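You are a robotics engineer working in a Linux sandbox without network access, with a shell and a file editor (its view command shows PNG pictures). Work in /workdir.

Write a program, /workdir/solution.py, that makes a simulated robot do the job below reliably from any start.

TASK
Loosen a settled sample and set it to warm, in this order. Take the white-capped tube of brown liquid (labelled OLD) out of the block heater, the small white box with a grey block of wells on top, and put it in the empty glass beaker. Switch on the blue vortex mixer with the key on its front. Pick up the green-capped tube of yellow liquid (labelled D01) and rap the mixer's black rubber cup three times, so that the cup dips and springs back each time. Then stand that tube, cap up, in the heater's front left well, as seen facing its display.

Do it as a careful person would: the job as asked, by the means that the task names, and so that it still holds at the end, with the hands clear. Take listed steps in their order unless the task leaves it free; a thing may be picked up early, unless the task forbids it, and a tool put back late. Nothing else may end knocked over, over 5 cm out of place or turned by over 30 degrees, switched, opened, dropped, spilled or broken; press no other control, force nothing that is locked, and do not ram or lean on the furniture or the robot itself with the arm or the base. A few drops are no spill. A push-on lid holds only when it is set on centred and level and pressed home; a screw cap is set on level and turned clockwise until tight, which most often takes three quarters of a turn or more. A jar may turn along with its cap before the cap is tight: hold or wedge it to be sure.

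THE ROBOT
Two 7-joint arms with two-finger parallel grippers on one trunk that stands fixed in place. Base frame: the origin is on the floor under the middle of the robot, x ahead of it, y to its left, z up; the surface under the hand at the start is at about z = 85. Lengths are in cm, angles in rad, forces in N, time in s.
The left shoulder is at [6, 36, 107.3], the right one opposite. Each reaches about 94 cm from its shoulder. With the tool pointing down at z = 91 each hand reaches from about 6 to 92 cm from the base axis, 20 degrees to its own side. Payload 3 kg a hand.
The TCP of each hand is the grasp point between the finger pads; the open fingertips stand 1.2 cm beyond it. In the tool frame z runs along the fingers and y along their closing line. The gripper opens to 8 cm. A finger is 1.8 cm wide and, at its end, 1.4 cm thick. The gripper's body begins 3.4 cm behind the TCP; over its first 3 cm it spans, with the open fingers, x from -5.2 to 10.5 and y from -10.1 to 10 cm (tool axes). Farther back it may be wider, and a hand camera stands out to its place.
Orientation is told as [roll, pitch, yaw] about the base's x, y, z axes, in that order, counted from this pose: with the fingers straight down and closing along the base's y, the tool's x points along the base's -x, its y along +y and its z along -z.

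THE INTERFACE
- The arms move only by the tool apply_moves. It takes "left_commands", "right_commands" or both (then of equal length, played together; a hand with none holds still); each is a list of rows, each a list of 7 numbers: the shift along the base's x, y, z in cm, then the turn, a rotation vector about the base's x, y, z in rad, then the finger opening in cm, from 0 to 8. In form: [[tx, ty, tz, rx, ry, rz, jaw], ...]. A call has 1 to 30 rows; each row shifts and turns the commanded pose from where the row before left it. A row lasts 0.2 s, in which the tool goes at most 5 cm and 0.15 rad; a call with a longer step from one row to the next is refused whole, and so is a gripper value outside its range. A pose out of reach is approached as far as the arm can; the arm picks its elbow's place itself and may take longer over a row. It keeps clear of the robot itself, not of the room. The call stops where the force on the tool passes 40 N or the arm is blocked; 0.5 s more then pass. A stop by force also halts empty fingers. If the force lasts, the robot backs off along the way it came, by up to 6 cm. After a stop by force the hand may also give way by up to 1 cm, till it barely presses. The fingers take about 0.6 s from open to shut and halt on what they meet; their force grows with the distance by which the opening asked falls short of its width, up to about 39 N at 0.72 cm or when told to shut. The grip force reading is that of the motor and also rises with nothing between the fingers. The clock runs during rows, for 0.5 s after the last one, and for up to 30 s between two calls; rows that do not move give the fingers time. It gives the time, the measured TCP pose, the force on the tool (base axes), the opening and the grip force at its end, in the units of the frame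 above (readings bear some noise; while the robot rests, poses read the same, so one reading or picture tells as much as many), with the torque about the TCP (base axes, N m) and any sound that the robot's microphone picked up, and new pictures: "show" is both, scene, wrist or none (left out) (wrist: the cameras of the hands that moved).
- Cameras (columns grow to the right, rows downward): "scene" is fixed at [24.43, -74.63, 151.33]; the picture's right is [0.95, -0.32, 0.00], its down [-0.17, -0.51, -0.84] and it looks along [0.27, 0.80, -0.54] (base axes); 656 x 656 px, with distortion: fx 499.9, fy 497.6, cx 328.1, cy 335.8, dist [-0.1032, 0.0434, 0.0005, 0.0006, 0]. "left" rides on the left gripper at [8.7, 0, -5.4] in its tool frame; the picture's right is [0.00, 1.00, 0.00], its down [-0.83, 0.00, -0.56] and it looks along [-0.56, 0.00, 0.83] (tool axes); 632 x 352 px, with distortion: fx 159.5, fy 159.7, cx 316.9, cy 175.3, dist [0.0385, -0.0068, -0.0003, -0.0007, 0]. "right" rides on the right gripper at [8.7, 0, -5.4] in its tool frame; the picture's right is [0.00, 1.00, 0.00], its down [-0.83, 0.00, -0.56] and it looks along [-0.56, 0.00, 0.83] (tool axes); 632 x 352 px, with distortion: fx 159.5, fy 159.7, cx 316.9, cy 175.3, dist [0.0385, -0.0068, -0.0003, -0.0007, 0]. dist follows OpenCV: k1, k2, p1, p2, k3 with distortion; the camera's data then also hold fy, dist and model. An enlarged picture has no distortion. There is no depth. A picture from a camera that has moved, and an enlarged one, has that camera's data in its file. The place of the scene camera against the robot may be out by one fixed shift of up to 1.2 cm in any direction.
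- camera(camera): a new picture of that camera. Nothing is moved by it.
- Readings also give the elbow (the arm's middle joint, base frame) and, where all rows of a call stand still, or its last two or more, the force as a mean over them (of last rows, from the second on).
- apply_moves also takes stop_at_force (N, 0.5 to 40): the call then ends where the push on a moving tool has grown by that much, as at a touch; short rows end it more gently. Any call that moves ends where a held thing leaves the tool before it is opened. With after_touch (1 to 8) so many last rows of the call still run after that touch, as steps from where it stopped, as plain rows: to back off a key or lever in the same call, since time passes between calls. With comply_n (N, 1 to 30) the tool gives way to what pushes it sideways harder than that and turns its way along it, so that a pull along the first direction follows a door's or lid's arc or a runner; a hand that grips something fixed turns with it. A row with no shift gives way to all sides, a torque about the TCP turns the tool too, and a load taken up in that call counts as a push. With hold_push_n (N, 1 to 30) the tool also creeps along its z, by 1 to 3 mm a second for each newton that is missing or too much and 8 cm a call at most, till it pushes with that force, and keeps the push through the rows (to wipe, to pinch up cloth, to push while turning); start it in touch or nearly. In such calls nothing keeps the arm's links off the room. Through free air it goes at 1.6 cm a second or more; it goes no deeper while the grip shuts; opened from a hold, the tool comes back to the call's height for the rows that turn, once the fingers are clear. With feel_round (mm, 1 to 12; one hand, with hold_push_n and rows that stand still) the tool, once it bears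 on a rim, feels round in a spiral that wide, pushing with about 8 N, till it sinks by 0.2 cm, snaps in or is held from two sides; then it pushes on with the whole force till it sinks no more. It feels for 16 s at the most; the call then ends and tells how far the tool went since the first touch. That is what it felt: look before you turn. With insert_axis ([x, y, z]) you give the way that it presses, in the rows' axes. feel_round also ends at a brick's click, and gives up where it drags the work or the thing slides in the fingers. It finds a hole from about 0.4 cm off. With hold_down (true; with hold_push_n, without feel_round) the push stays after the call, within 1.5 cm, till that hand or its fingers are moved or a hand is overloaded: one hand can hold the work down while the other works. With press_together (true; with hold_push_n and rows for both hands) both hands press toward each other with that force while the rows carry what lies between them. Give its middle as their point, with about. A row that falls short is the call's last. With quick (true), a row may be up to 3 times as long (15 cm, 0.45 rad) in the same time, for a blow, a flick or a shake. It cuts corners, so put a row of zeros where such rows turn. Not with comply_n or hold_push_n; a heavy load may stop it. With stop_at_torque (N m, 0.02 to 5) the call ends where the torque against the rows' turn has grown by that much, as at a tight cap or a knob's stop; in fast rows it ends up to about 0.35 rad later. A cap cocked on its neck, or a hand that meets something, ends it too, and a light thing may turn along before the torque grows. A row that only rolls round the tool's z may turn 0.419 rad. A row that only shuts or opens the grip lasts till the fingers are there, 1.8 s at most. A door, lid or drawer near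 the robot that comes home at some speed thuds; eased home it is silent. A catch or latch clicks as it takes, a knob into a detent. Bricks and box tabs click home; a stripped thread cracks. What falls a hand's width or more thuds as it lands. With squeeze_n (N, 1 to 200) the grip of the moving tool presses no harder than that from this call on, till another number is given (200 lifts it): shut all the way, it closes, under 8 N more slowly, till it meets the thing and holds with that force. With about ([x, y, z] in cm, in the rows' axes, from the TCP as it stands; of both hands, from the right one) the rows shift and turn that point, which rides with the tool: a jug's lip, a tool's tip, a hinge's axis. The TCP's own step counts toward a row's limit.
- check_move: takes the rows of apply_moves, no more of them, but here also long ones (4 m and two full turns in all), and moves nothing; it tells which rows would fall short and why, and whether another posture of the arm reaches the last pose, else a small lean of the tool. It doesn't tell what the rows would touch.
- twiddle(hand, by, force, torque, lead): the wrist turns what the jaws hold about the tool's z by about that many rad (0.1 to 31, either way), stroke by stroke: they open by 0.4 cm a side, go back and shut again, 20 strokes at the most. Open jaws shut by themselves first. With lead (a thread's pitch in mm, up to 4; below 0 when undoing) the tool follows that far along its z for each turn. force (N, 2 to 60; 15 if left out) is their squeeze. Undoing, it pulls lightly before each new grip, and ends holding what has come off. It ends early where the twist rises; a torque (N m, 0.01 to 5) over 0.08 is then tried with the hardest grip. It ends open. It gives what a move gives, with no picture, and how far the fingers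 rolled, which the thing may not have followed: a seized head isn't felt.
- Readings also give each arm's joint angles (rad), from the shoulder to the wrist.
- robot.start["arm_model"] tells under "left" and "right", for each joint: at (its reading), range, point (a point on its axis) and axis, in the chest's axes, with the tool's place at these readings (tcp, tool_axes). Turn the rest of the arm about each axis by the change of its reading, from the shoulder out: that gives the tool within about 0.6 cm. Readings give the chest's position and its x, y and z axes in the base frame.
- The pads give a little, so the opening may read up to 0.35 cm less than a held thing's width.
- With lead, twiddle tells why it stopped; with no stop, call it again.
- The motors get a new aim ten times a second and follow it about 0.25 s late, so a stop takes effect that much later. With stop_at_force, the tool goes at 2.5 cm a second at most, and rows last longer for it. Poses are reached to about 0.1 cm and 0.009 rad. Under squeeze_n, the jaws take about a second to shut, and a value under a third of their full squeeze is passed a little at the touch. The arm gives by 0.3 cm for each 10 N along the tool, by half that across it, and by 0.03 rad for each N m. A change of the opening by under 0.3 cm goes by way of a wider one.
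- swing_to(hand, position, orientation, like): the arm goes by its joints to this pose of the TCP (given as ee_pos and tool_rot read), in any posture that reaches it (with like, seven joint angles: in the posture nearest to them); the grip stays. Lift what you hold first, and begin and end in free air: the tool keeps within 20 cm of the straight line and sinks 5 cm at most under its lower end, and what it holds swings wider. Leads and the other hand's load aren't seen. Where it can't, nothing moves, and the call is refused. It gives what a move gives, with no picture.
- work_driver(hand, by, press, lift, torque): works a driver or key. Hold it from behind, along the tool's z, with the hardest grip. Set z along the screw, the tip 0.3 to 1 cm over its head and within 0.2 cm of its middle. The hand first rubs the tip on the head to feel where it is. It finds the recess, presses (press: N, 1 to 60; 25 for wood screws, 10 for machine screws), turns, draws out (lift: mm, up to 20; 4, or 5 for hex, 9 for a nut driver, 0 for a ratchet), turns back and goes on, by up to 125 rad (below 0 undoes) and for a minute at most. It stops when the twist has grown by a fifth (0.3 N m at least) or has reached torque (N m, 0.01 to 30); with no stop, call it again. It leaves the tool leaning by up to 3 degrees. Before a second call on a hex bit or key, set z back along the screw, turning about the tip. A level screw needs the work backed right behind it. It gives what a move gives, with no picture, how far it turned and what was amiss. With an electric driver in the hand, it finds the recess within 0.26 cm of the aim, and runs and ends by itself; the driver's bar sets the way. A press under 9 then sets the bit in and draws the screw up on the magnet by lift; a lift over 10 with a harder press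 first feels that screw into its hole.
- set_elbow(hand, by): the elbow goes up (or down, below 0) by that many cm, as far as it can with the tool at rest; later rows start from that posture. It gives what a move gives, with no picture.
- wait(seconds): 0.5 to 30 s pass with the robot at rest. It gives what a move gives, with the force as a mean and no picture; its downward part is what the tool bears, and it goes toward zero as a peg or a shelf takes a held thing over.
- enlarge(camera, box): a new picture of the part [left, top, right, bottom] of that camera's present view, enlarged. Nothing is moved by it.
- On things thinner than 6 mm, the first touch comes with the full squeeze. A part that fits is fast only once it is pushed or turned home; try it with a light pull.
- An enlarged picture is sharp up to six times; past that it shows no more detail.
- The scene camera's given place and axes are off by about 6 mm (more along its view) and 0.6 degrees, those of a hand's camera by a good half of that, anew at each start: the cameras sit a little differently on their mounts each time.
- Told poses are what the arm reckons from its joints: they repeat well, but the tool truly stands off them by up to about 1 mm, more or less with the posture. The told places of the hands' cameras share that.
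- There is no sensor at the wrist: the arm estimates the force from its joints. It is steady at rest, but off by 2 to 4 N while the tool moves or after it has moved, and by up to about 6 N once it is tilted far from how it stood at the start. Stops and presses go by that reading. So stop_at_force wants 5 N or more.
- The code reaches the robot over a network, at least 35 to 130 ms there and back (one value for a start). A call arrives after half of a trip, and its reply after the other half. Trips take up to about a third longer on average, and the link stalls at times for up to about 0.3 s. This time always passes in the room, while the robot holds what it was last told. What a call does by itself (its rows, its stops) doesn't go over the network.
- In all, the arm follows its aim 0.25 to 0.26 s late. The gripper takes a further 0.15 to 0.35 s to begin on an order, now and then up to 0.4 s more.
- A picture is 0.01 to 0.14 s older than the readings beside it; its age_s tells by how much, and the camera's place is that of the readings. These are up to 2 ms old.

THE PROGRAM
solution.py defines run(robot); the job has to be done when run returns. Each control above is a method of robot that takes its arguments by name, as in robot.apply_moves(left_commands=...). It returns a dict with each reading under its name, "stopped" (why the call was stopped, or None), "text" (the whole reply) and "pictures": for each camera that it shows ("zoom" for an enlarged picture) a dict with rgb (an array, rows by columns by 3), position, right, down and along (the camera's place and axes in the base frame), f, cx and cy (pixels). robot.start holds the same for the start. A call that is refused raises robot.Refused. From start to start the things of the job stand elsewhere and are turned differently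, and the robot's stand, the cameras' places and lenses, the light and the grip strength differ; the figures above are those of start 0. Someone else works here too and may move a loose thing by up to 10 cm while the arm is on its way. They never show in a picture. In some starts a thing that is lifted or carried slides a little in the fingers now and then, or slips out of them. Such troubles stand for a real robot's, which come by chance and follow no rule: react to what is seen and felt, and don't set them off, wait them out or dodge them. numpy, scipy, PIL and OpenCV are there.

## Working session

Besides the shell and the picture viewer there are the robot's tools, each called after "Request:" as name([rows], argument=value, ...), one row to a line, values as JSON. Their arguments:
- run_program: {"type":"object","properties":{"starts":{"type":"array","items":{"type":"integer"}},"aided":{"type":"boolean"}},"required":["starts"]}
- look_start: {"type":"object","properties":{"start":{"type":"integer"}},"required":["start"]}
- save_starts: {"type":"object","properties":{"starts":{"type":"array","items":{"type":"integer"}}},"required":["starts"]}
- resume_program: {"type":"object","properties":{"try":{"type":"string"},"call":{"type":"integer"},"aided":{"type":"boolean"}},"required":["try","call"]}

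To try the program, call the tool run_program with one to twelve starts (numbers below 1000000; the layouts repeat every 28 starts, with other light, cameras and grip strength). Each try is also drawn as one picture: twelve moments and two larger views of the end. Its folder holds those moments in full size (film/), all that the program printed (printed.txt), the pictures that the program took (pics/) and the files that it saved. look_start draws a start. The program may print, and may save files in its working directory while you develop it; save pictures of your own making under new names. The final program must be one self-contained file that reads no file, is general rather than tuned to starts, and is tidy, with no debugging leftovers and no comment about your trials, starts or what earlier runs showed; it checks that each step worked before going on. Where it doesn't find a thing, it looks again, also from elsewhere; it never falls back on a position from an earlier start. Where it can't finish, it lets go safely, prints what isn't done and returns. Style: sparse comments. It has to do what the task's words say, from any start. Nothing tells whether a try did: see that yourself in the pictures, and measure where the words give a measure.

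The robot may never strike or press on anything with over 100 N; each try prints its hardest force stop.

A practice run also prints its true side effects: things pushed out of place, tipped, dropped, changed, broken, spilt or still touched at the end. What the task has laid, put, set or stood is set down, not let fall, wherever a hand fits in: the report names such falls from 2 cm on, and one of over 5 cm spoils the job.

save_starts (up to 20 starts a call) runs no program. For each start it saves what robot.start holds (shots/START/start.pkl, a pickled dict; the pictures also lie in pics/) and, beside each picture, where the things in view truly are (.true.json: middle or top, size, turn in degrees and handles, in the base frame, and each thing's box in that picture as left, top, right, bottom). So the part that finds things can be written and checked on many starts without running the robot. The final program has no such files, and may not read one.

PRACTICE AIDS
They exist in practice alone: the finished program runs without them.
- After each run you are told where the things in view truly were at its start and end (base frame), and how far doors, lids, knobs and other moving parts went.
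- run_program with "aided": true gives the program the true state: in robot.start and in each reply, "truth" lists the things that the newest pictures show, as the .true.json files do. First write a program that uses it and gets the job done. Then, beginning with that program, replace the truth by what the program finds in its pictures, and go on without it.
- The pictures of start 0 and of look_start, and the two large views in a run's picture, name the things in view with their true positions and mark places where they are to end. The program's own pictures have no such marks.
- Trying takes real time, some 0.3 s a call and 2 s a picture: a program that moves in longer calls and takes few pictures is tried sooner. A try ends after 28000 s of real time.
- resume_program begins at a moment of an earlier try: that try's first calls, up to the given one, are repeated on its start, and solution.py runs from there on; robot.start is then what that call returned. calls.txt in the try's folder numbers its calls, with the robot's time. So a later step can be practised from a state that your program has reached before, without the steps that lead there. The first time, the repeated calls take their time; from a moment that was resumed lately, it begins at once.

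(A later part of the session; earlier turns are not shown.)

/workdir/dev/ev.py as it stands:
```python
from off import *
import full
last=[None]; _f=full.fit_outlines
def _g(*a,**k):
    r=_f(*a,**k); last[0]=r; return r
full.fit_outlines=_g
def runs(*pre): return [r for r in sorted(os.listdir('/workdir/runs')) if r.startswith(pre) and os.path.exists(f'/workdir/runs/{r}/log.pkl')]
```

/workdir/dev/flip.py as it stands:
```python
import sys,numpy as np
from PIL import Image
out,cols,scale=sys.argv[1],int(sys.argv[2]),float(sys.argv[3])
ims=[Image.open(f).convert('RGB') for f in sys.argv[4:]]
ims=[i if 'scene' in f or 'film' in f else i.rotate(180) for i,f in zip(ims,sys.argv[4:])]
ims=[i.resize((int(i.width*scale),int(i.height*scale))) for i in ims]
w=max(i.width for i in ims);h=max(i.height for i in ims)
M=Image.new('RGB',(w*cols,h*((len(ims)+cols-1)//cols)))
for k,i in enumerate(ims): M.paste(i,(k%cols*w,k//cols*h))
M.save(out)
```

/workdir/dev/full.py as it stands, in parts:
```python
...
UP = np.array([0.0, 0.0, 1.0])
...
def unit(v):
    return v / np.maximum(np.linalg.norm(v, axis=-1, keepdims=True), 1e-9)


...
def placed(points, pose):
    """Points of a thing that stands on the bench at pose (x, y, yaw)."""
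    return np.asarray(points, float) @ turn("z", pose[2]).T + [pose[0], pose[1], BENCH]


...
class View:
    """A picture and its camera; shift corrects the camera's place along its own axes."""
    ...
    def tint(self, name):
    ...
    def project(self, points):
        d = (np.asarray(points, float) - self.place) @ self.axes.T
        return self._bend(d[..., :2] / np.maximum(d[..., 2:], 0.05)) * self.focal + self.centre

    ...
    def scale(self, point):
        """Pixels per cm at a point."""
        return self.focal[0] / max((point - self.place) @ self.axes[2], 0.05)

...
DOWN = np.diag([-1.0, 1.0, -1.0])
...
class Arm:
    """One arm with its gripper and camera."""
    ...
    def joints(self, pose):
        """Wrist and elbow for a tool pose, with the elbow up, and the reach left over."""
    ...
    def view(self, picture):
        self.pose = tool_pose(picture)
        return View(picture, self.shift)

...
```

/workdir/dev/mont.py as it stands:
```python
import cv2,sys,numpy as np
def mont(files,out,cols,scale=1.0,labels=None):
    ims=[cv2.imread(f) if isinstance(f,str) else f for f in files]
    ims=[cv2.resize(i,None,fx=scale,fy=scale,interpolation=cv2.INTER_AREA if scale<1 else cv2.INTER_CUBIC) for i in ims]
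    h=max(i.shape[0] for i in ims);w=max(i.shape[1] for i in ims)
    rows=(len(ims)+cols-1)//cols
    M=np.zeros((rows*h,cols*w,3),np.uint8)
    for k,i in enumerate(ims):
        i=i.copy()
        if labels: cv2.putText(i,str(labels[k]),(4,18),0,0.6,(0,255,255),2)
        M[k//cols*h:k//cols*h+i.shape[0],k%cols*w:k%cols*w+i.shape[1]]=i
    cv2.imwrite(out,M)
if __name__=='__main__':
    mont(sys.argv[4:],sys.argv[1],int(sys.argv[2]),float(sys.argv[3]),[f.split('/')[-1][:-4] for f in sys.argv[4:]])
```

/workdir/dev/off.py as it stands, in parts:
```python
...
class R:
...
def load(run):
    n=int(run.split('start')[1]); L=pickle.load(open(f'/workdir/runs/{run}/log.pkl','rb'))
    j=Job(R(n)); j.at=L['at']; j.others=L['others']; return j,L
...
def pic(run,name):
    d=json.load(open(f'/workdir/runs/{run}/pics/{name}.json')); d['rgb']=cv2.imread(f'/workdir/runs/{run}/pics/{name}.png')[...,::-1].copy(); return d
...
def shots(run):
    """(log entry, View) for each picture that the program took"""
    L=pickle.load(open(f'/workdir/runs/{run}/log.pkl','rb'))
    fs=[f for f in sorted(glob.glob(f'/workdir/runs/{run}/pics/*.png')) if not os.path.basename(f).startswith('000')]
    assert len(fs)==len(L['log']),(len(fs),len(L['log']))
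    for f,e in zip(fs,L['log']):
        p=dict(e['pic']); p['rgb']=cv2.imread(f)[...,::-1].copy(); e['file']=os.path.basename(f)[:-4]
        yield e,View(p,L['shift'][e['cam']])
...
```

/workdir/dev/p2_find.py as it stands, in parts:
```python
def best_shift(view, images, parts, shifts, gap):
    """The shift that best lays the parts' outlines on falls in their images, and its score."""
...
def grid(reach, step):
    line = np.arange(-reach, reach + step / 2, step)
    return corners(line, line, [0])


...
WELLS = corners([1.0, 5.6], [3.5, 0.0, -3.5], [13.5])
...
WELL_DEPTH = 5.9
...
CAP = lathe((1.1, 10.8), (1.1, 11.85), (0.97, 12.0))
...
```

```bash
cd /workdir; cat > solution.py <<'E'
import numpy as np
def run(robot):
    s=robot.start
    print(s["right_ee_pos"],s["right_tool_rot"],s["right_joint angles"],s["right_elbow"])
    r=robot.check_move(right_commands=[[0,0,-3,0,0,0,0],[0,0,-3,0,0,0,0]])
    print({k:v for k,v in r.items() if k!='pictures'})
    r=robot.check_move(right_commands=[[10,0,0,0,0,0,0],[0,0,-3,0,0,0,0]])
    print({k:v for k,v in r.items() if k!='pictures'})
E
python3 - <<'E'
import pickle
s=pickle.load(open('/workdir/shots/15/start.pkl','rb'))
m=s['arm_model']['right']
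for k,v in m.items(): print(k,v)
E
python3 dev/flip.py dev/m.png 2 0.9 runs/019_start2009/pics/000_scene.png runs/019_start2009/pics/007_left.png runs/019_start2009/film/*0[6-7]*.png; ls runs/019_start2009/film
```

```text
at [-0.12462, -0.24295, -0.02426, 1.9511, -0.00559, 1.43274, -0.14696]
range [[-2.86234, 2.86234], [-1.72788, 1.72788], [-2.86234, 2.86234], [0.10472, 3.03687], [-2.86234, 2.86234], [-0.57596, 3.12414], [-3.64774, 2.07694]]
point [[6.0, -36.0, 0.0], [6.0, -36.0, 0.0], [-1.54, -35.06, 30.67], [6.38, -36.25, 32.66], [45.12, -42.05, 35.56], [45.12, -42.05, 35.56], [53.82, -43.34, 24.87]]
axis [[0.0, 0.0, 1.0], [0.1242, 0.9923, 0.0], [-0.2386, 0.0299, 0.9707], [0.1476, 0.989, 0.0058], [0.9798, -0.1454, -0.1371], [0.1468, 0.9892, 0.0002], [0.0005, 0.0002, -1.0]]
slides [False, False, False, False, False, False, False]
tcp [53.83, -43.34, 14.87]
tool_axes [[-1.0, 0.0004, -0.0005], [0.0004, 1.0, 0.0002], [0.0005, 0.0002, -1.0]]
00_0s.png
01_6s.png
02_19s.png
03_25s.png
04_31s.png
05_43s.png
06_48s.png
07_65s.png
08_72s.png
09_78s.png
10_94s.png
11_94s.png
```

Request:
resume_program(try="019_start2003", call=35)

```text
start 2003: the program ran to its end; ended at 45 s after 2 calls; force stops 0; side effects: tube spent is still touched; picture: runs/020_start2003/film.png
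truly, at the start (base frame, cm): waste tube middle [78.0, -22.5, 98.5], turned -90.0 degrees; lab beaker middle [39.8, -28.0, 89.7], turned 52.0 degrees; vortex mixer key middle [70.9, -8.5, 87.6], slid to -0.0 (shut 0.0, open 0.2); test tube middle [46.1, 5.8, 91.2], turned -90.0 degrees; vortex cup middle [78.0, -8.5, 95.5], slid to -0.0 (shut 0.0, open 0.3); front left heater well top [78.0, -22.5, 92.6], turned -90.0 degrees; bottle cap middle [53.0, -51.0, 97.6], turned -90.0 degrees; spray bottle trigger middle [48.3, -62.0, 107.5], turned to -0.0 degrees (shut 0.0, open 20.0); cell light button middle [60.8, 29.0, 114.0], slid to -0.0 (shut 0.0, open 0.2); tube cap middle [46.1, 5.8, 96.7], turned -90.0 degrees; tube cap middle [56.0, 10.0, 96.7], turned -118.0 degrees; tube cap middle [56.0, 16.2, 96.7], turned -140.0 degrees; tube cap middle [60.0, 5.8, 96.7], turned -43.0 degrees; waste bottle middle [53.0, -51.0, 91.7], turned -90.0 degrees; centrifuge start key middle [62.8, -54.5, 94.0], slid to -0.0 (shut 0.0, open 0.2); tube cap middle [62.0, 14.1, 96.7], turned -136.0 degrees
truly, at the end (base frame, cm): waste tube middle [39.9, -28.0, 97.0], turned -88.0 degrees; lab beaker middle [39.8, -28.0, 89.7], turned 52.0 degrees; vortex mixer key middle [70.9, -8.5, 87.6], slid to -0.0 (shut 0.0, open 0.2); test tube middle [46.1, 5.8, 91.2], turned -90.0 degrees; vortex cup middle [78.0, -8.5, 95.5], slid to -0.0 (shut 0.0, open 0.3); front left heater well top [78.0, -22.5, 92.6], turned -90.0 degrees; tube cap middle [39.9, -28.1, 102.5], turned -88.0 degrees; stirring rod middle [30.5, -20.0, 85.3], turned -84.0 degrees; bottle cap middle [53.0, -51.0, 97.6], turned -90.0 degrees; sponge middle [31.5, -49.5, 86.6]; waste bottle middle [53.0, -51.0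, 91.7], turned -90.0 degrees; heater key middle [66.9, -30.7, 88.8], slid to -0.0 (shut 0.0, open 0.2); cell light button middle [60.8, 29.0, 114.0], slid to -0.0 (shut 0.0, open 0.2); tube cap middle [46.1, 5.8, 96.7], turned -90.0 degrees; centrifuge start key middle [62.8, -54.5, 94.0], slid to -0.0 (shut 0.0, open 0.2); spray bottle trigger middle [48.3, -62.0, 107.5], turned to -0.0 degrees (shut 0.0, open 20.0)
truly, parts that move: vortex mixer key slides from 0 (shut) to 2 (open) mm: -0 at the start, -0 to -0 on the way, -0 at the end; vortex cup slides from 0 (shut) to 3 (open) mm: -0 at the start, -0 to -0 on the way, -0 at the end; spray bottle trigger turns from 0 (shut) to 20 (open) degrees: -0 at the start, -0 to -0 on the way, -0 at the end; cell light button slides from 0 (shut) to 2 (open) mm: -0 at the start, -0 to -0 on the way, -0 at the end; centrifuge start key slides from 0 (shut) to 2 (open) mm: -0 at the start, -0 to -0 on the way, -0 at the end; centrifuge lid turns from 0 (shut) to 95 (open) degrees: -0 at the start, -0 to -0 on the way, -0 at the end; heater key slides from 0 (shut) to 2 (open) mm: -0 at the start, -0 to -0 on the way, -0 at the end; centrifuge stop key slides from 0 (shut) to 2 (open) mm: -0 at the start, -0 to -0 on the way, -0 at the end
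[39.8, -28.04, 100.53] [0.004, -0.526, 0.225] [0.805, -0.96, -0.843, 3.032, -1.213, 0.602, 0.782] [-5.31, -56.71, 129.9]
{'stopped': None, 'text': "right hand would fall short: row 1, 2 (row 1: the arm would meet the robot's body; short by 3.0 cm and 0.0 rad; another posture of the arm reaches the last pose)", 'right hand would fall short': "row 1, 2 (row 1: the arm would meet the robot's body; short by 3.0 cm and 0.0 rad; another posture of the arm reaches the last pose)"}
{'stopped': None, 'text': 'every row is in reach', 'every row is in reach': ''}
```

View /workdir/runs/019_start2009/film.png

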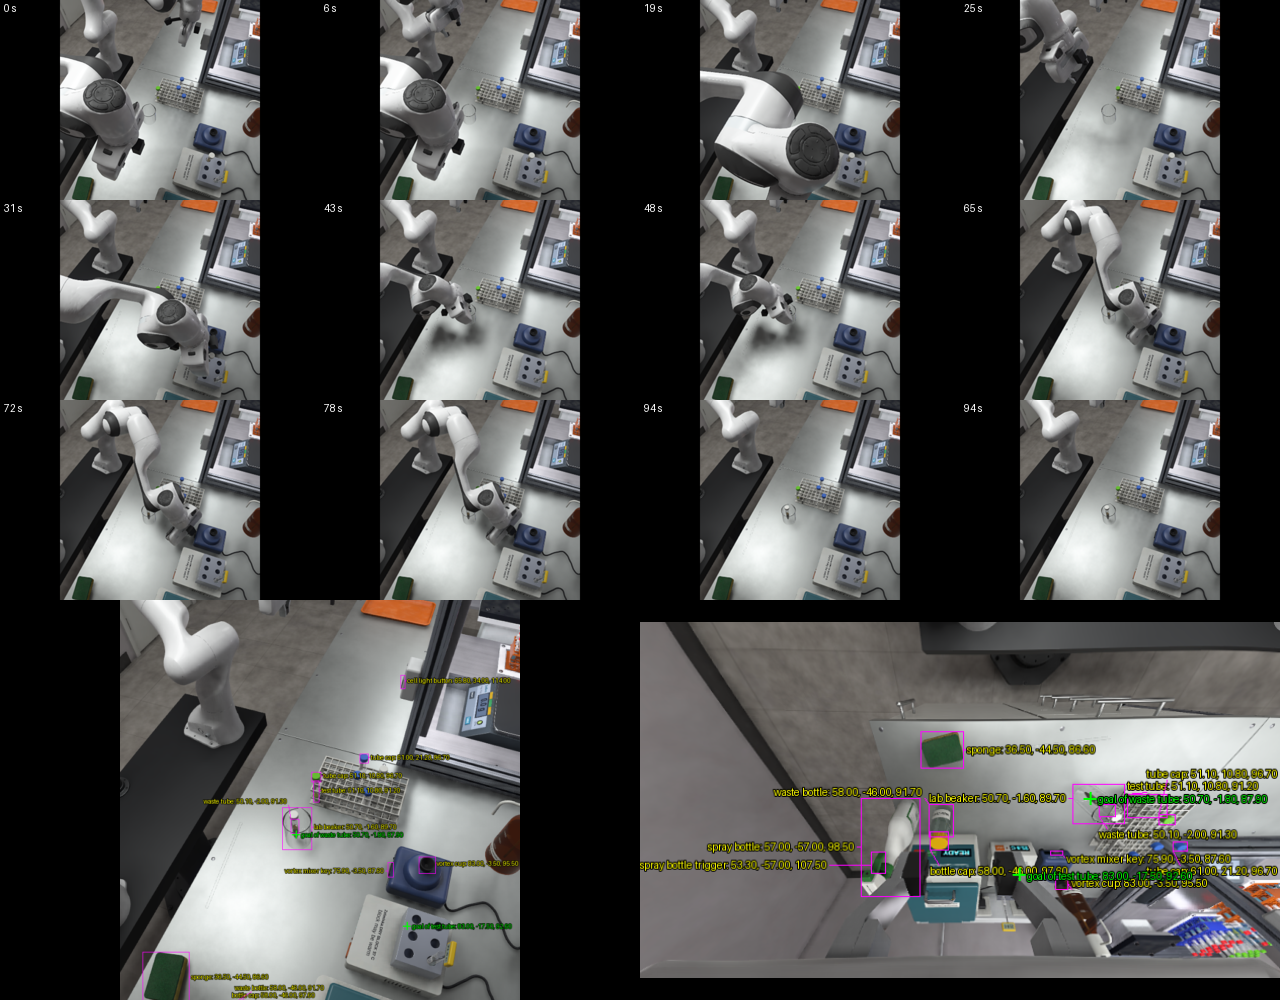

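```bash
cd /workdir; cat > solution.py <<'E'
import numpy as np
def run(robot):
    s=robot.start
    print(s["left_ee_pos"],s["left_tool_rot"],s["left_joint angles"],s["left_elbow"])
    robot.enlarge(camera="scene",box=[200,60,520,420])
E
```

```text
(no output)
```

Request:
resume_program(try="019_start2009", call=46)

```text
start 2009: the program ran to its end; ended at 66 s after 1 calls; force stops 0; side effects: tube spent/cap is still touched; picture: runs/021_start2009/film.png
truly, at the start (base frame, cm): waste tube middle [83.0, -17.5, 98.5], turned -90.0 degrees; lab beaker middle [50.8, -1.6, 89.7], turned -83.0 degrees; vortex mixer key middle [75.9, -3.5, 87.6], slid to -0.0 (shut 0.0, open 0.2); test tube middle [51.1, 10.8, 91.2], turned -90.0 degrees; vortex cup middle [83.0, -3.5, 95.5], slid to -0.0 (shut 0.0, open 0.3); front left heater well top [83.0, -17.5, 92.6], turned -90.0 degrees; cell light button middle [65.8, 34.0, 114.0], slid to -0.0 (shut 0.0, open 0.2); tube cap middle [61.0, 21.2, 96.7], turned -140.0 degrees; tube cap middle [67.0, 19.1, 96.7], turned -136.0 degrees; tube cap middle [61.0, 15.0, 96.7], turned -118.0 degrees; bottle cap middle [58.0, -46.0, 97.6], turned -90.0 degrees; empty tube middle [61.0, 21.2, 91.2], turned -140.0 degrees; tube cap middle [65.0, 10.8, 96.7], turned -43.0 degrees; tube cap middle [51.1, 10.8, 96.7], turned -90.0 degrees; balance tube middle [67.0, 19.1, 91.2], turned -136.0 degrees; spray bottle trigger middle [53.3, -57.0, 107.5], turned to -0.0 degrees (shut 0.0, open 20.0)
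truly, at the end (base frame, cm): waste tube middle [50.7, -1.9, 91.3], turned -66.0 degrees; lab beaker middle [50.8, -1.6, 89.7], turned -84.0 degrees; vortex mixer key middle [75.9, -3.5, 87.6], slid to -0.0 (shut 0.0, open 0.2); test tube middle [51.1, 10.8, 91.2], turned -90.0 degrees; vortex cup middle [83.0, -3.5, 95.5], slid to -0.0 (shut 0.0, open 0.3); front left heater well top [83.0, -17.5, 92.6], turned -90.0 degrees; vortex mixer middle [83.0, -3.5, 89.5], turned -90.0 degrees; empty tube middle [65.0, 10.8, 91.2], turned -43.0 degrees; tube cap middle [65.0, 10.8, 96.7], turned -43.0 degrees; block heater middle [82.0, -21.0, 91.7], turned -90.0 degrees; heater key middle [71.9, -25.7, 88.8], slid to -0.0 (shut 0.0, open 0.2); empty tube middle [61.0, 15.0, 91.2], turned -118.0 degrees; test-tube rack middle [62.0, 16.0, 88.5], turned -90.0 degrees; tube cap middle [50.8, -1.8, 96.8], turned -66.0 degrees; tube cap middle [61.0, 15.0, 96.7], turned -118.0 degrees; balance tube middle [67.0, 19.1, 91.2], turned -136.0 degrees
truly, parts that move: vortex mixer key slides from 0 (shut) to 2 (open) mm: -0 at the start, -0 to -0 on the way, -0 at the end; vortex cup slides from 0 (shut) to 3 (open) mm: -0 at the start, -0 to -0 on the way, -0 at the end; cell light button slides from 0 (shut) to 2 (open) mm: -0 at the start, -0 to -0 on the way, -0 at the end; spray bottle trigger turns from 0 (shut) to 20 (open) degrees: -0 at the start, -0 to -0 on the way, -0 at the end; centrifuge start key slides from 0 (shut) to 2 (open) mm: -0 at the start, -0 to -0 on the way, -0 at the end; heater key slides from 0 (shut) to 2 (open) mm: -0 at the start, -0 to -0 on the way, -0 at the end; centrifuge lid turns from 0 (shut) to 95 (open) degrees: -0 at the start, -0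 to -0 on the way, -0 at the end; centrifuge stop key slides from 0 (shut) to 2 (open) mm: -0 at the start, -0 to -0 on the way, -0 at the end
[72.86, -3.82, 88.68] [0.234, -0.422, -0.523] [0.374, 0.792, 0.222, 1.499, -0.775, 0.557, 0.632] [31.6, 24.01, 123.7]
```

```bash
cd /workdir; ls runs/021_start2009/pics; cp runs/021_start2009/pics/*zoom.png dev/m.png; grep -h "mixer's key" runs/01[2-9]_*/log.txt | grep -c . ; for d in runs/01[3-9]_*; do n=${d##*start}; echo "$((n%28)) $(grep -h "mixer's key" $d/log.txt | head -2 | sed 's/.*key//' | tr '\n' ' ')"; done | grep '\[' | sort -n -u
```

```text
058_zoom.json
058_zoom.png
96
1  3.57 left  3.53 [68.68, -9.25, 88.18, 7.0, -28.0, -20.62] 
2  3.25 left  3.13 [73.98, 6.03, 88.46, -7.0, -24.0, -10.01] 
3  3.82 left  3.58 [68.72, -9.16, 88.11, 14.0, -24.0, -29.84] 
5  4.46 right  6.57 [68.92, -8.18, 88.46, 0.0, -16.0, 30.3] 
6  3.96 left  3.96 [68.75, -9.01, 88.41, 7.0, -16.0, -29.47] 
7  3.57 left  3.58 [68.66, -9.19, 88.11, 14.0, -24.0, -30.13] 
8  3.62 left  3.62 [68.63, -14.15, 88.11, 14.0, -24.0, -29.72] 
10  3.76 left  3.76 [73.84, -4.15, 88.01, 14.0, -24.0, -30.9] 
12  3.57 left  3.58 [68.57, -9.2, 88.11, 14.0, -24.0, -29.98] 
13  3.75 left  3.76 [69.04, 0.84, 88.01, 14.0, -24.0, -29.63] 
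14  3.71 right  3.7 [68.93, -8.93, 88.46, -7.0, -24.0, -9.58] 
16  4.11 left  4.11 [68.98, -8.95, 88.31, 7.0, -16.0, -29.97] 
17  3.58 left  3.58 [68.66, -9.2, 88.11, 14.0, -24.0, -29.75] 
18  3.87 right  3.98 [68.7, -14.15, 88.18, 7.0, -28.0, -20.23] 
19  3.78 left  3.69 [73.86, -9.11, 88.08, 7.0, -28.0, -20.0] 
20  3.46 left  3.46 [69.0, 11.02, 88.29, 0.0, -28.0, -20.31] 
21  3.76 left  3.8 [73.92, -3.97, 88.01, 14.0, -24.0, -30.46] 
22  3.79 left  3.81 [68.81, -9.16, 88.01, 14.0, -24.0, -30.01] 
23  3.61 left  3.61 [68.61, -14.09, 88.11, 14.0, -24.0, -30.0] 
24  3.52 left  3.52 [83.75, 5.78, 88.11, 14.0, -24.0, -30.08] grep: runs/018_start1021/log.txt: No such file or directory
```

View /workdir/dev/m.png

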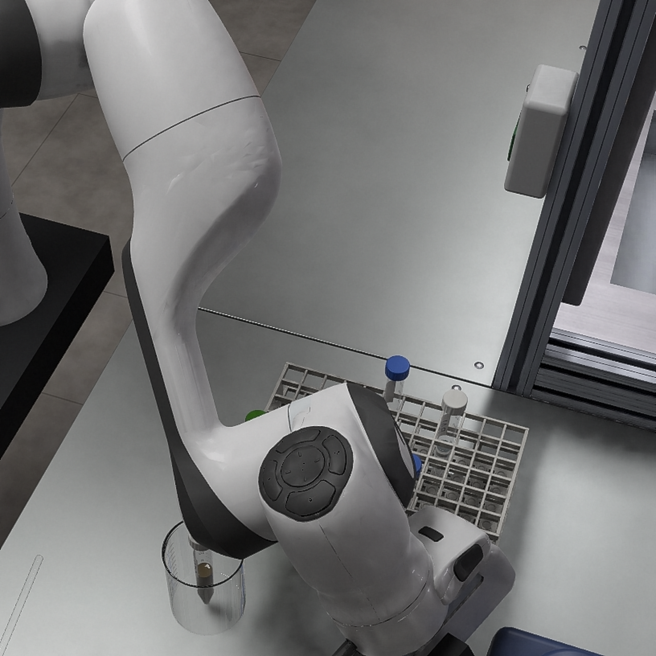

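```bash
cd /workdir/dev; cat > fk.py <<'E'
from off import *
def fk(start,name,q):
    m=start['arm_model'][name]; P=np.array(m['point'],float); A=unit(np.array(m['axis'],float)); tcp=np.array(m['tcp'],float); T=np.array(m['tool_axes'],float)
    for i in range(7):
        Rm=Rotation.from_rotvec(A[i]*(q[i]-m['at'][i])).as_matrix()
        P[i+1:]=(P[i+1:]-P[i])@Rm.T+P[i]; A[i+1:]=A[i+1:]@Rm.T; tcp=(tcp-P[i])@Rm.T+P[i]
    c=np.array(start['chest position'])
    return P+c,A,tcp+c
if __name__=='__main__':
    st=R(2009).start; P,A,tcp=fk(st,'left',[0.374, 0.792, 0.222, 1.499, -0.775, 0.557, 0.632])
    print(P[3],P[4],A[4],A[5],tcp)
    arm=Arm(R(2009),'left'); pose=np.array([72.86,-3.82,88.68]),Rotation.from_euler('xyz',[0.234,-0.422,-0.523]).as_matrix()@DOWN
    print(arm.joints(pose))
    v=View(pic('021_start2009','058_zoom')); im=v.picture['rgb'][...,::-1].copy()
    def ball(p,r,c): cv2.circle(im,tuple(int(x) for x in v.project(p)),int(r*v.scale(p)),c,1)
    ball(P[4],5.5,(0,0,255)); ball(P[4]-8.5*A[5],4.8,(0,255,0)); ball(P[4]+8.5*A[5],4.8,(255,0,0)); ball(P[3],6.5,(0,0,255))
    for s in (6,12,18): ball(P[4]-(9.5-s*0.15)*A[5]-s*A[4],3.2,(0,255,0))
    ball(P[4]-24*A[4],6,(0,255,255))
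    print(P[4]-8.5*A[5])
    cv2.imwrite('m.png',im)
E
python3 fk.py
cat > s4.py <<'E'
from ev import *
import sys
ims=[]
for run in ['019_start2008','019_start2012','014_start24','015_start1004','019_start2001']:
    S=list(shots(run)); L=pickle.load(open(f'/workdir/runs/{run}/log.pkl','rb'))
    views=[v for e,v in S if e['who'][:2] in(['look','survey'],['look','look_round']) and e['cam']=='right'][:4]
    h=L['at']['heater']
    caps = [CAP + well - WELL_DEPTH * UP for well in placed(WELLS, h)]
    sc=np.array([[best_shift(view, [view.tint("white")], [cap], grid(0.6, 0.3), 0.35)[1] for cap in caps] for view in views])
    print(run,sc.sum(0)); row=[]
    for v in views:
        u,w=v.project(placed(WELLS.mean(0)+2*UP,h)).astype(int); row.append(cv2.resize(np.pad(v.picture['rgb'],((40,40),(40,40),(0,0)))[w:w+80,u:u+80][::-1,::-1,::-1],None,fx=3,fy=3,interpolation=cv2.INTER_CUBIC))
    ims.append(np.hstack(row))
cv2.imwrite('m1.png',np.vstack(ims))
E
python3 s4.py
```

```text
[ 31.53  24.03 123.79] [ 59.82   4.   105.32] [-0.6   0.47  0.64] [0.79 0.45 0.41] [72.91 -3.87 88.82]
(array([ 58.21,   2.81, 104.41]), array([ 29.58,  21.  , 124.21]), np.float64(9.99134238008429))
[ 53.09   0.18 101.81]
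019_start2008 [1.12 0.22 0.21 0.12 0.18 0.36]
019_start2012 [0.8  0.19 0.09 0.32 0.5  0.55]
014_start24 [0.82 0.45 0.1  0.36 0.33 0.4 ]
015_start1004 [0.7  0.25 0.12 0.21 0.36 0.36]
019_start2001 [0.93 0.28 0.18 0.1  0.39 0.23]
```

View /workdir/dev/m.png

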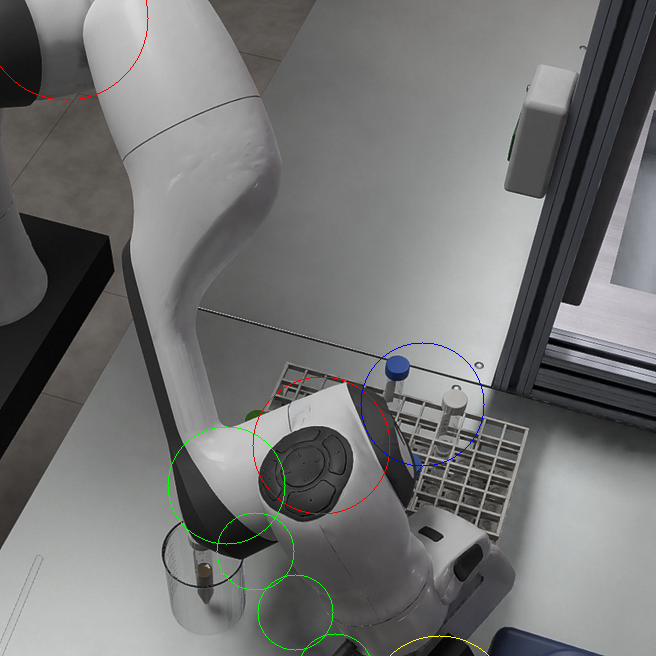

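View /workdir/dev/m1.png

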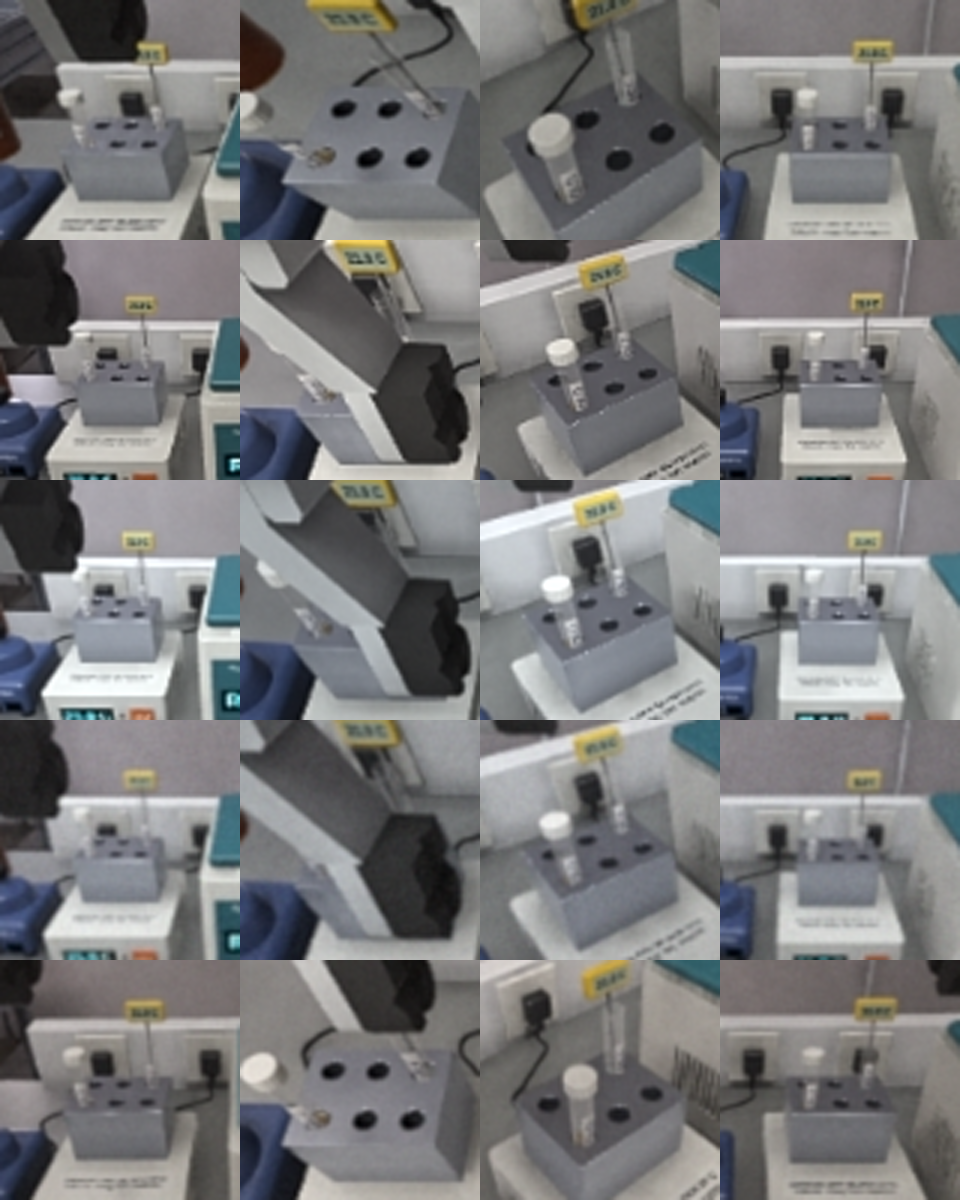

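```bash
cd /workdir; cat dev/build.sh; wc -l dev/*.py; cat dev/p3_plan.py
```

```text
cd /workdir/dev; cat p1_core.py p2_find.py p3_plan.py p4_job.py > full.py
if [ "$1" = final ]; then cp full.py ../solution.py; else cat full.py dbg.py $1 > ../solution.py; fi
python3 -m pyflakes full.py 2>/dev/null; python3 -c "import full"
    38 dev/base0.py
    22 dev/cal.py
    41 dev/dbg.py
    16 dev/drop.py
     9 dev/drop_look.py
    19 dev/e1.py
    24 dev/e2.py
    44 dev/e3.py
    16 dev/e4.py
    26 dev/e5.py
     7 dev/ev.py
    24 dev/ev2.py
     7 dev/ev3.py
    20 dev/fk.py
    10 dev/flip.py
  1227 dev/full.py
     8 dev/lib.py
    54 dev/meas.py
    14 dev/mont.py
    46 dev/off.py
   175 dev/p1_core.py
   325 dev/p2_find.py
   245 dev/p3_plan.py
   482 dev/p4_job.py
    11 dev/rep.py
    25 dev/s1.py
    14 dev/s2.py
    10 dev/s3.py
    14 dev/s4.py
    12 dev/s5.py
    18 dev/s6.py
    20 dev/seek.py
    11 dev/sl.py
    11 dev/t.py
    18 dev/t2.py
     9 dev/tab.py
    13 dev/v1.py
    16 dev/v2.py
    14 dev/v3.py
     9 dev/v4.py
     9 dev/v5.py
    23 dev/v6.py
    14 dev/v7.py
     9 dev/viz.py
  3179 total


DOWN = np.diag([-1.0, 1.0, -1.0])
UPPER_ARM, FOREARM, WRIST_OFFSET, TOOL_LENGTH = 32.66, 39.28, 8.8, 20.7
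HAND_BALLS = np.array(
    [(0, y, z, r) for z, r, w in ((-5.3, 2.0, 8.1), (-7.6, 2.7, 7.4), (-9.4, 3.0, 7.0)) for y in np.linspace(-w, w, 9)]
    + [(-3.8, y, z, 1.6) for y in (-0.7, 0.7) for z in (-4.9, -6.8)]
    + [(9.0, 0, -5.6, 2.0), (6.2, 0, -7.4, 1.0), (4.2, 0, -8.6, 1.0), (0, 7, -13.5, 2.6), (0, -7, -13.5, 2.6)]
    + [(0, 0, z, 4.6) for z in (-13, -17, -21, -26)])


def finger_balls(opening):
    return np.array([(0, side * (opening / 2 + y), z, r)
                     for side in (-1, 1) for y, z, r in ((0.7, 0.2, 1.0), (1.7, -2.2, 1.2))])


def finger_ends(opening):
    return corners([-0.93, 0.93], [-opening / 2 - 1.3, opening / 2 + 1.3], [1.2])


def orient(yaw, tilt, roll=0, spin=0):
    """Tool axes with the fingers tilted from straight down toward the heading yaw."""
    return turn("z", yaw) @ turn("y", -tilt) @ turn("x", roll) @ turn("z", spin) @ DOWN


def shifted(pose, by):
    return pose[0] + by, pose[1]


def backed(pose, by):
    return shifted(pose, -by * pose[1][:, 2])


class Hold:
    """Where a tube sits in the hand: its tip and the way to its cap, in tool axes."""

    def __init__(self, tip, axis):
        self.tip, self.axis = tip, axis

    @classmethod
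    def under_cap(cls, tilt):
        axis = orient(0, tilt).T @ UP
        return cls(-(TUBE_LENGTH - 2.5) * axis, axis)

    def pose(self, tip, yaw, axis=UP):
        """The tool pose that puts the tube's tip and axis there, turned by yaw about the tube."""
        axes = aligned(UP, axis) @ turn("z", yaw) @ aligned(DOWN @ self.axis, UP) @ DOWN
        return tip - axes @ self.tip, axes

    def balls(self):
        return np.array([[*(self.tip + s * self.axis), r] for s, r in ((0.4, 0.4), (2, 0.9), (4, 0.9), (6, 0.9))])


def box(pose, middle, half, top, radius=0.0):
    """An upright box with rounded sides that stands on the bench."""
    return [*placed([*middle, 0], pose)[:2], pose[2], half[0], half[1], radius, BENCH + top]


def pillar(place, top, radius):
    return [place[0], place[1], 0, 0, 0, radius, BENCH + top]


def heater_boxes(pose):
    return [box(pose, (0, 0), (9.2, 7.0), 7.2, 1.0), box(pose, (3.3, 0), (4.5, 5.5), 13.5)]


def mixer_boxes(pose):
    return [box(pose, (0, 0), (5.6, 4.5), 5.8, 1.3), pillar(pose, 7.8, 4.3), pillar(pose, 9.0, 3.0), pillar(pose, 11.6, 1.65)]


def box_distances(points, boxes):
    """Distance from each point (rows) to each box (columns)."""
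    boxes = np.asarray(boxes, float).reshape(-1, 7)
    dx, dy = points[:, :1] - boxes[:, 0], points[:, 1:2] - boxes[:, 1]
    c, s = np.cos(np.radians(boxes[:, 2])), np.sin(np.radians(boxes[:, 2]))
    a, b = abs(c * dx + s * dy) - boxes[:, 3], abs(c * dy - s * dx) - boxes[:, 4]
    side = np.hypot(np.maximum(a, 0), np.maximum(b, 0)) + np.minimum(np.maximum(a, b), 0) - boxes[:, 5]
    over = points[:, 2:3] - boxes[:, 6]
    return np.hypot(np.maximum(side, 0), np.maximum(over, 0)) + np.minimum(np.maximum(side, over), 0)


class Trouble(Exception):
    pass


class Arm:
    """One arm with its gripper and camera."""

    def __init__(self, robot, name):
        self.robot, self.name, self.reading = robot, name, robot.start
        self.side = 1 if name == "left" else -1
        self.shoulder = np.add(robot.start["chest position"], robot.start["arm_model"][name]["point"][0])
        self.first = robot.start["pictures"][name]
        self.pose = tool_pose(self.first)
        self.shift = np.zeros(3)
        self.jaw = 8.0
        self.hold = self.tip = None

    def read(self, name):
        return np.array(self.reading[f"{self.name}_{name}"], float)

    def outward(self, point):
        return bearing(point - self.shoulder)

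    def twist(self, pose):
        """The hand's heading, counted the way that its last joint can turn."""
        away = self.outward(pose[0])
        return away - self.side * ((self.side * (away - bearing(pose[1][:, 1]) + 90) + 135) % 360 - 135)

    def joints(self, pose):
        """Wrist and elbow for a tool pose, with the elbow up, and the reach left over."""
        along = pose[1][:, 2]
        top = pose[0] - TOOL_LENGTH * along
        level = unit((top - self.shoulder) * [1, 1, 0])
        ahead, forearm = np.cross(along, np.cross(level, -UP)), level
        for _ in range(5):
            wrist = top - WRIST_OFFSET * unit(forearm - (forearm @ along) * along + 0.2 * ahead)
            span = np.linalg.norm(wrist - self.shoulder)
            line = (wrist - self.shoulder) / span
            rise = unit(UP - line[2] * line)
            part = min((span ** 2 + UPPER_ARM ** 2 - FOREARM ** 2) / (2 * span), UPPER_ARM)
            elbow = self.shoulder + part * line + np.sqrt(max(UPPER_ARM ** 2 - part ** 2, 0)) * rise
            forearm = unit(unit(wrist - elbow) - 0.21 * rise)
        return wrist, elbow, UPPER_ARM + FOREARM - span

    def room(self, pose, boxes, extra=None):
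        """The clearance of the hand's body and the arm, and of any extra balls; far below 0 out of reach."""
        wrist, elbow, spare = self.joints(pose)
        if spare < 0.45 or not -100 < self.side * (self.outward(pose[0]) - self.twist(pose)) < 195:
            return -20 + min(spare, 0)
        balls = HAND_BALLS if extra is None else np.vstack([HAND_BALLS, extra])
        points = np.vstack([balls[:, :3] @ pose[1].T + pose[0], np.linspace(wrist, elbow, 6)])
        gaps = np.c_[box_distances(points, boxes), points[:, 2] - BENCH].min(1)
        return np.min(gaps - np.r_[balls[:, 3], np.full(6, 6.0)])

    def strain(self, poses, boxes):
        """How unwelcome these poses are; infinite if the arm cannot take one."""
        room = min(self.room(pose, boxes) for pose in poses)
        if room < 0.2:
            return np.inf
        spare = min(self.joints(pose)[2] for pose in poses)
        askew = abs(self.twist(poses[0]) - self.outward(poses[0][0]))
        return max(3 - room, 0) ** 2 + 0.3 * max(3 - spare, 0) ** 2 + min(askew / 45, 1.5) ** 2

    def between(self, a, b, step):
        """Poses from a (left out) to b, one for each row."""
        twists = self.twist(a), self.twist(b)
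        start = turn("z", -twists[0]) @ a[1]
        swing = Rotation.from_matrix(turn("z", -twists[1]) @ b[1] @ start.T).as_rotvec()
        angle = np.linalg.norm(swing) + abs(np.radians(twists[1] - twists[0]))
        n = int(max(np.ceil(np.linalg.norm(b[0] - a[0]) / step), np.ceil(angle / 0.13), 1))
        return [(a[0] + t * (b[0] - a[0]),
                 turn("z", np.interp(t, (0, 1), twists)) @ Rotation.from_rotvec(t * swing).as_matrix() @ start)
                for t in np.arange(1, n + 1) / n]

    def play(self, rows, **options):
        """Run rows of shifts and turns; tells whether the call was stopped."""
        rows = [[*map(float, row), self.jaw] for row in rows]
        self.reading = self.robot.apply_moves(**{f"{self.name}_commands": rows}, **options)
        self.pose = self.read("ee_pos"), Rotation.from_euler("xyz", self.read("tool_rot")).as_matrix() @ DOWN
        if self.hold:
            self.tip = self.pose[0] + self.pose[1] @ self.hold.tip
            if self.read("opening") < 1.0:
                self.hold = None
                raise Trouble("the tube has slipped out of the fingers")
        return bool(self.reading["stopped"])

    def move(self, *goals, step=3.0, **options):
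        """Go straight from goal to goal; tells whether the arm was stopped on the way."""
        path = [self.pose]
        for k, goal in enumerate(goals):
            path += path[-1:] * (k > 0) + self.between(path[-1], goal, step)
        rows = [np.r_[b[0] - a[0], Rotation.from_matrix(b[1] @ a[1].T).as_rotvec()] for a, b in zip(path, path[1:])]
        return any(self.play(rows[i:i + 30], **options) for i in range(0, len(rows), 30))

    def go(self, *goals, step=3.0):
        """Move through free air and make sure of arriving."""
        for _ in range(3):
            stopped = self.move(*goals, step=step)
            off = np.linalg.norm(self.pose[0] - goals[-1][0])
            askew = Rotation.from_matrix(self.pose[1] @ goals[-1][1].T).magnitude()
            if off < 0.3 and askew < 0.03:
                return
            if stopped and off > 1.5 and "force" in self.reading["stopped"]:
                break
            goals = goals[-1:]
        raise Trouble(f"the {self.name} hand did not get where it was sent")

    def ease(self, goal):
        """Go gently to a pose, or till the hand meets something; tells how far short it ended."""
        way, short = unit(goal[0] - self.pose[0]), np.inf
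        for _ in range(4):
            stopped = self.move(goal, step=0.5, stop_at_force=10)
            before, short = short, (goal[0] - self.pose[0]) @ way
            if not stopped or short < 0.35 or before - short < 0.15:
                break
        return short

    def travel(self, goal, boxes):
        """Go to a pose by the shortest of a few routes that keeps clear of the boxes."""
        extra = finger_balls(max(self.jaw, self.read("opening")))
        if self.hold:
            extra = np.vstack([extra, self.hold.balls()])
        need = min(2.5, self.room(self.pose, boxes, extra), self.room(goal, boxes, extra)) - 0.25
        detours = [np.array(d, float) for d in ((0, 0, 0), (0, 0, 5), (0, 0, 11), (0, 0, 20), (-9, 0, 4), (-18, 0, 8))]
        routes = [[self.pose, shifted(self.pose, a), shifted(goal, b), goal] for a in detours for b in detours]
        routes.sort(key=lambda r: np.linalg.norm(np.diff([pose[0] for pose in r], axis=0), axis=1).sum())
        best, most = None, min(need, 0.3)
        for route in routes:
            room = min(self.room(pose, boxes, extra)
                       for a, b in zip(route, route[1:]) for pose in self.between(a, b, 2.0))
            if room >= most:
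                best, most = route, room
            if room >= need:
                break
        if best is None:
            raise Trouble(f"the {self.name} hand has no clear way")
        self.go(*[b for a, b in zip(best[:2], best[1:3]) if np.any(a[0] != b[0]) and np.any(b[0] != goal[0])], goal)

    def grip(self, opening, **options):
        self.jaw = float(opening)
        self.play([np.zeros(6)], **options)
        return self.read("opening")

    def heard(self, sound):
        return sound in str(self.reading.get("heard", ""))

    def view(self, picture):
        self.pose = tool_pose(picture)
        return View(picture, self.shift)

    def look(self):
        return self.view(self.robot.camera(camera=self.name)["pictures"][self.name])

    def zoom(self, point, radius):
        """An enlarged view of the ball round a point."""
        axes = CAMERA_AXES @ self.pose[1].T
        place = self.pose[0] + self.pose[1] @ CAMERA_PLACE
        wide = View({**self.first, "position": place, "right": axes[0], "down": axes[1], "along": axes[2]}, self.shift)
        across = unit(np.cross(point - place, axes[:2]))
        uv = wide.project(point + radius * np.vstack([across, -across]))
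        low = np.clip(uv.min(0), 0, wide.size - 40)
        high = np.clip(uv.max(0), low + 40, wide.size)
        reply = self.robot.enlarge(camera=self.name, box=[int(v) for v in (*low, *high)])
        return self.view(reply["pictures"]["zoom"])
```

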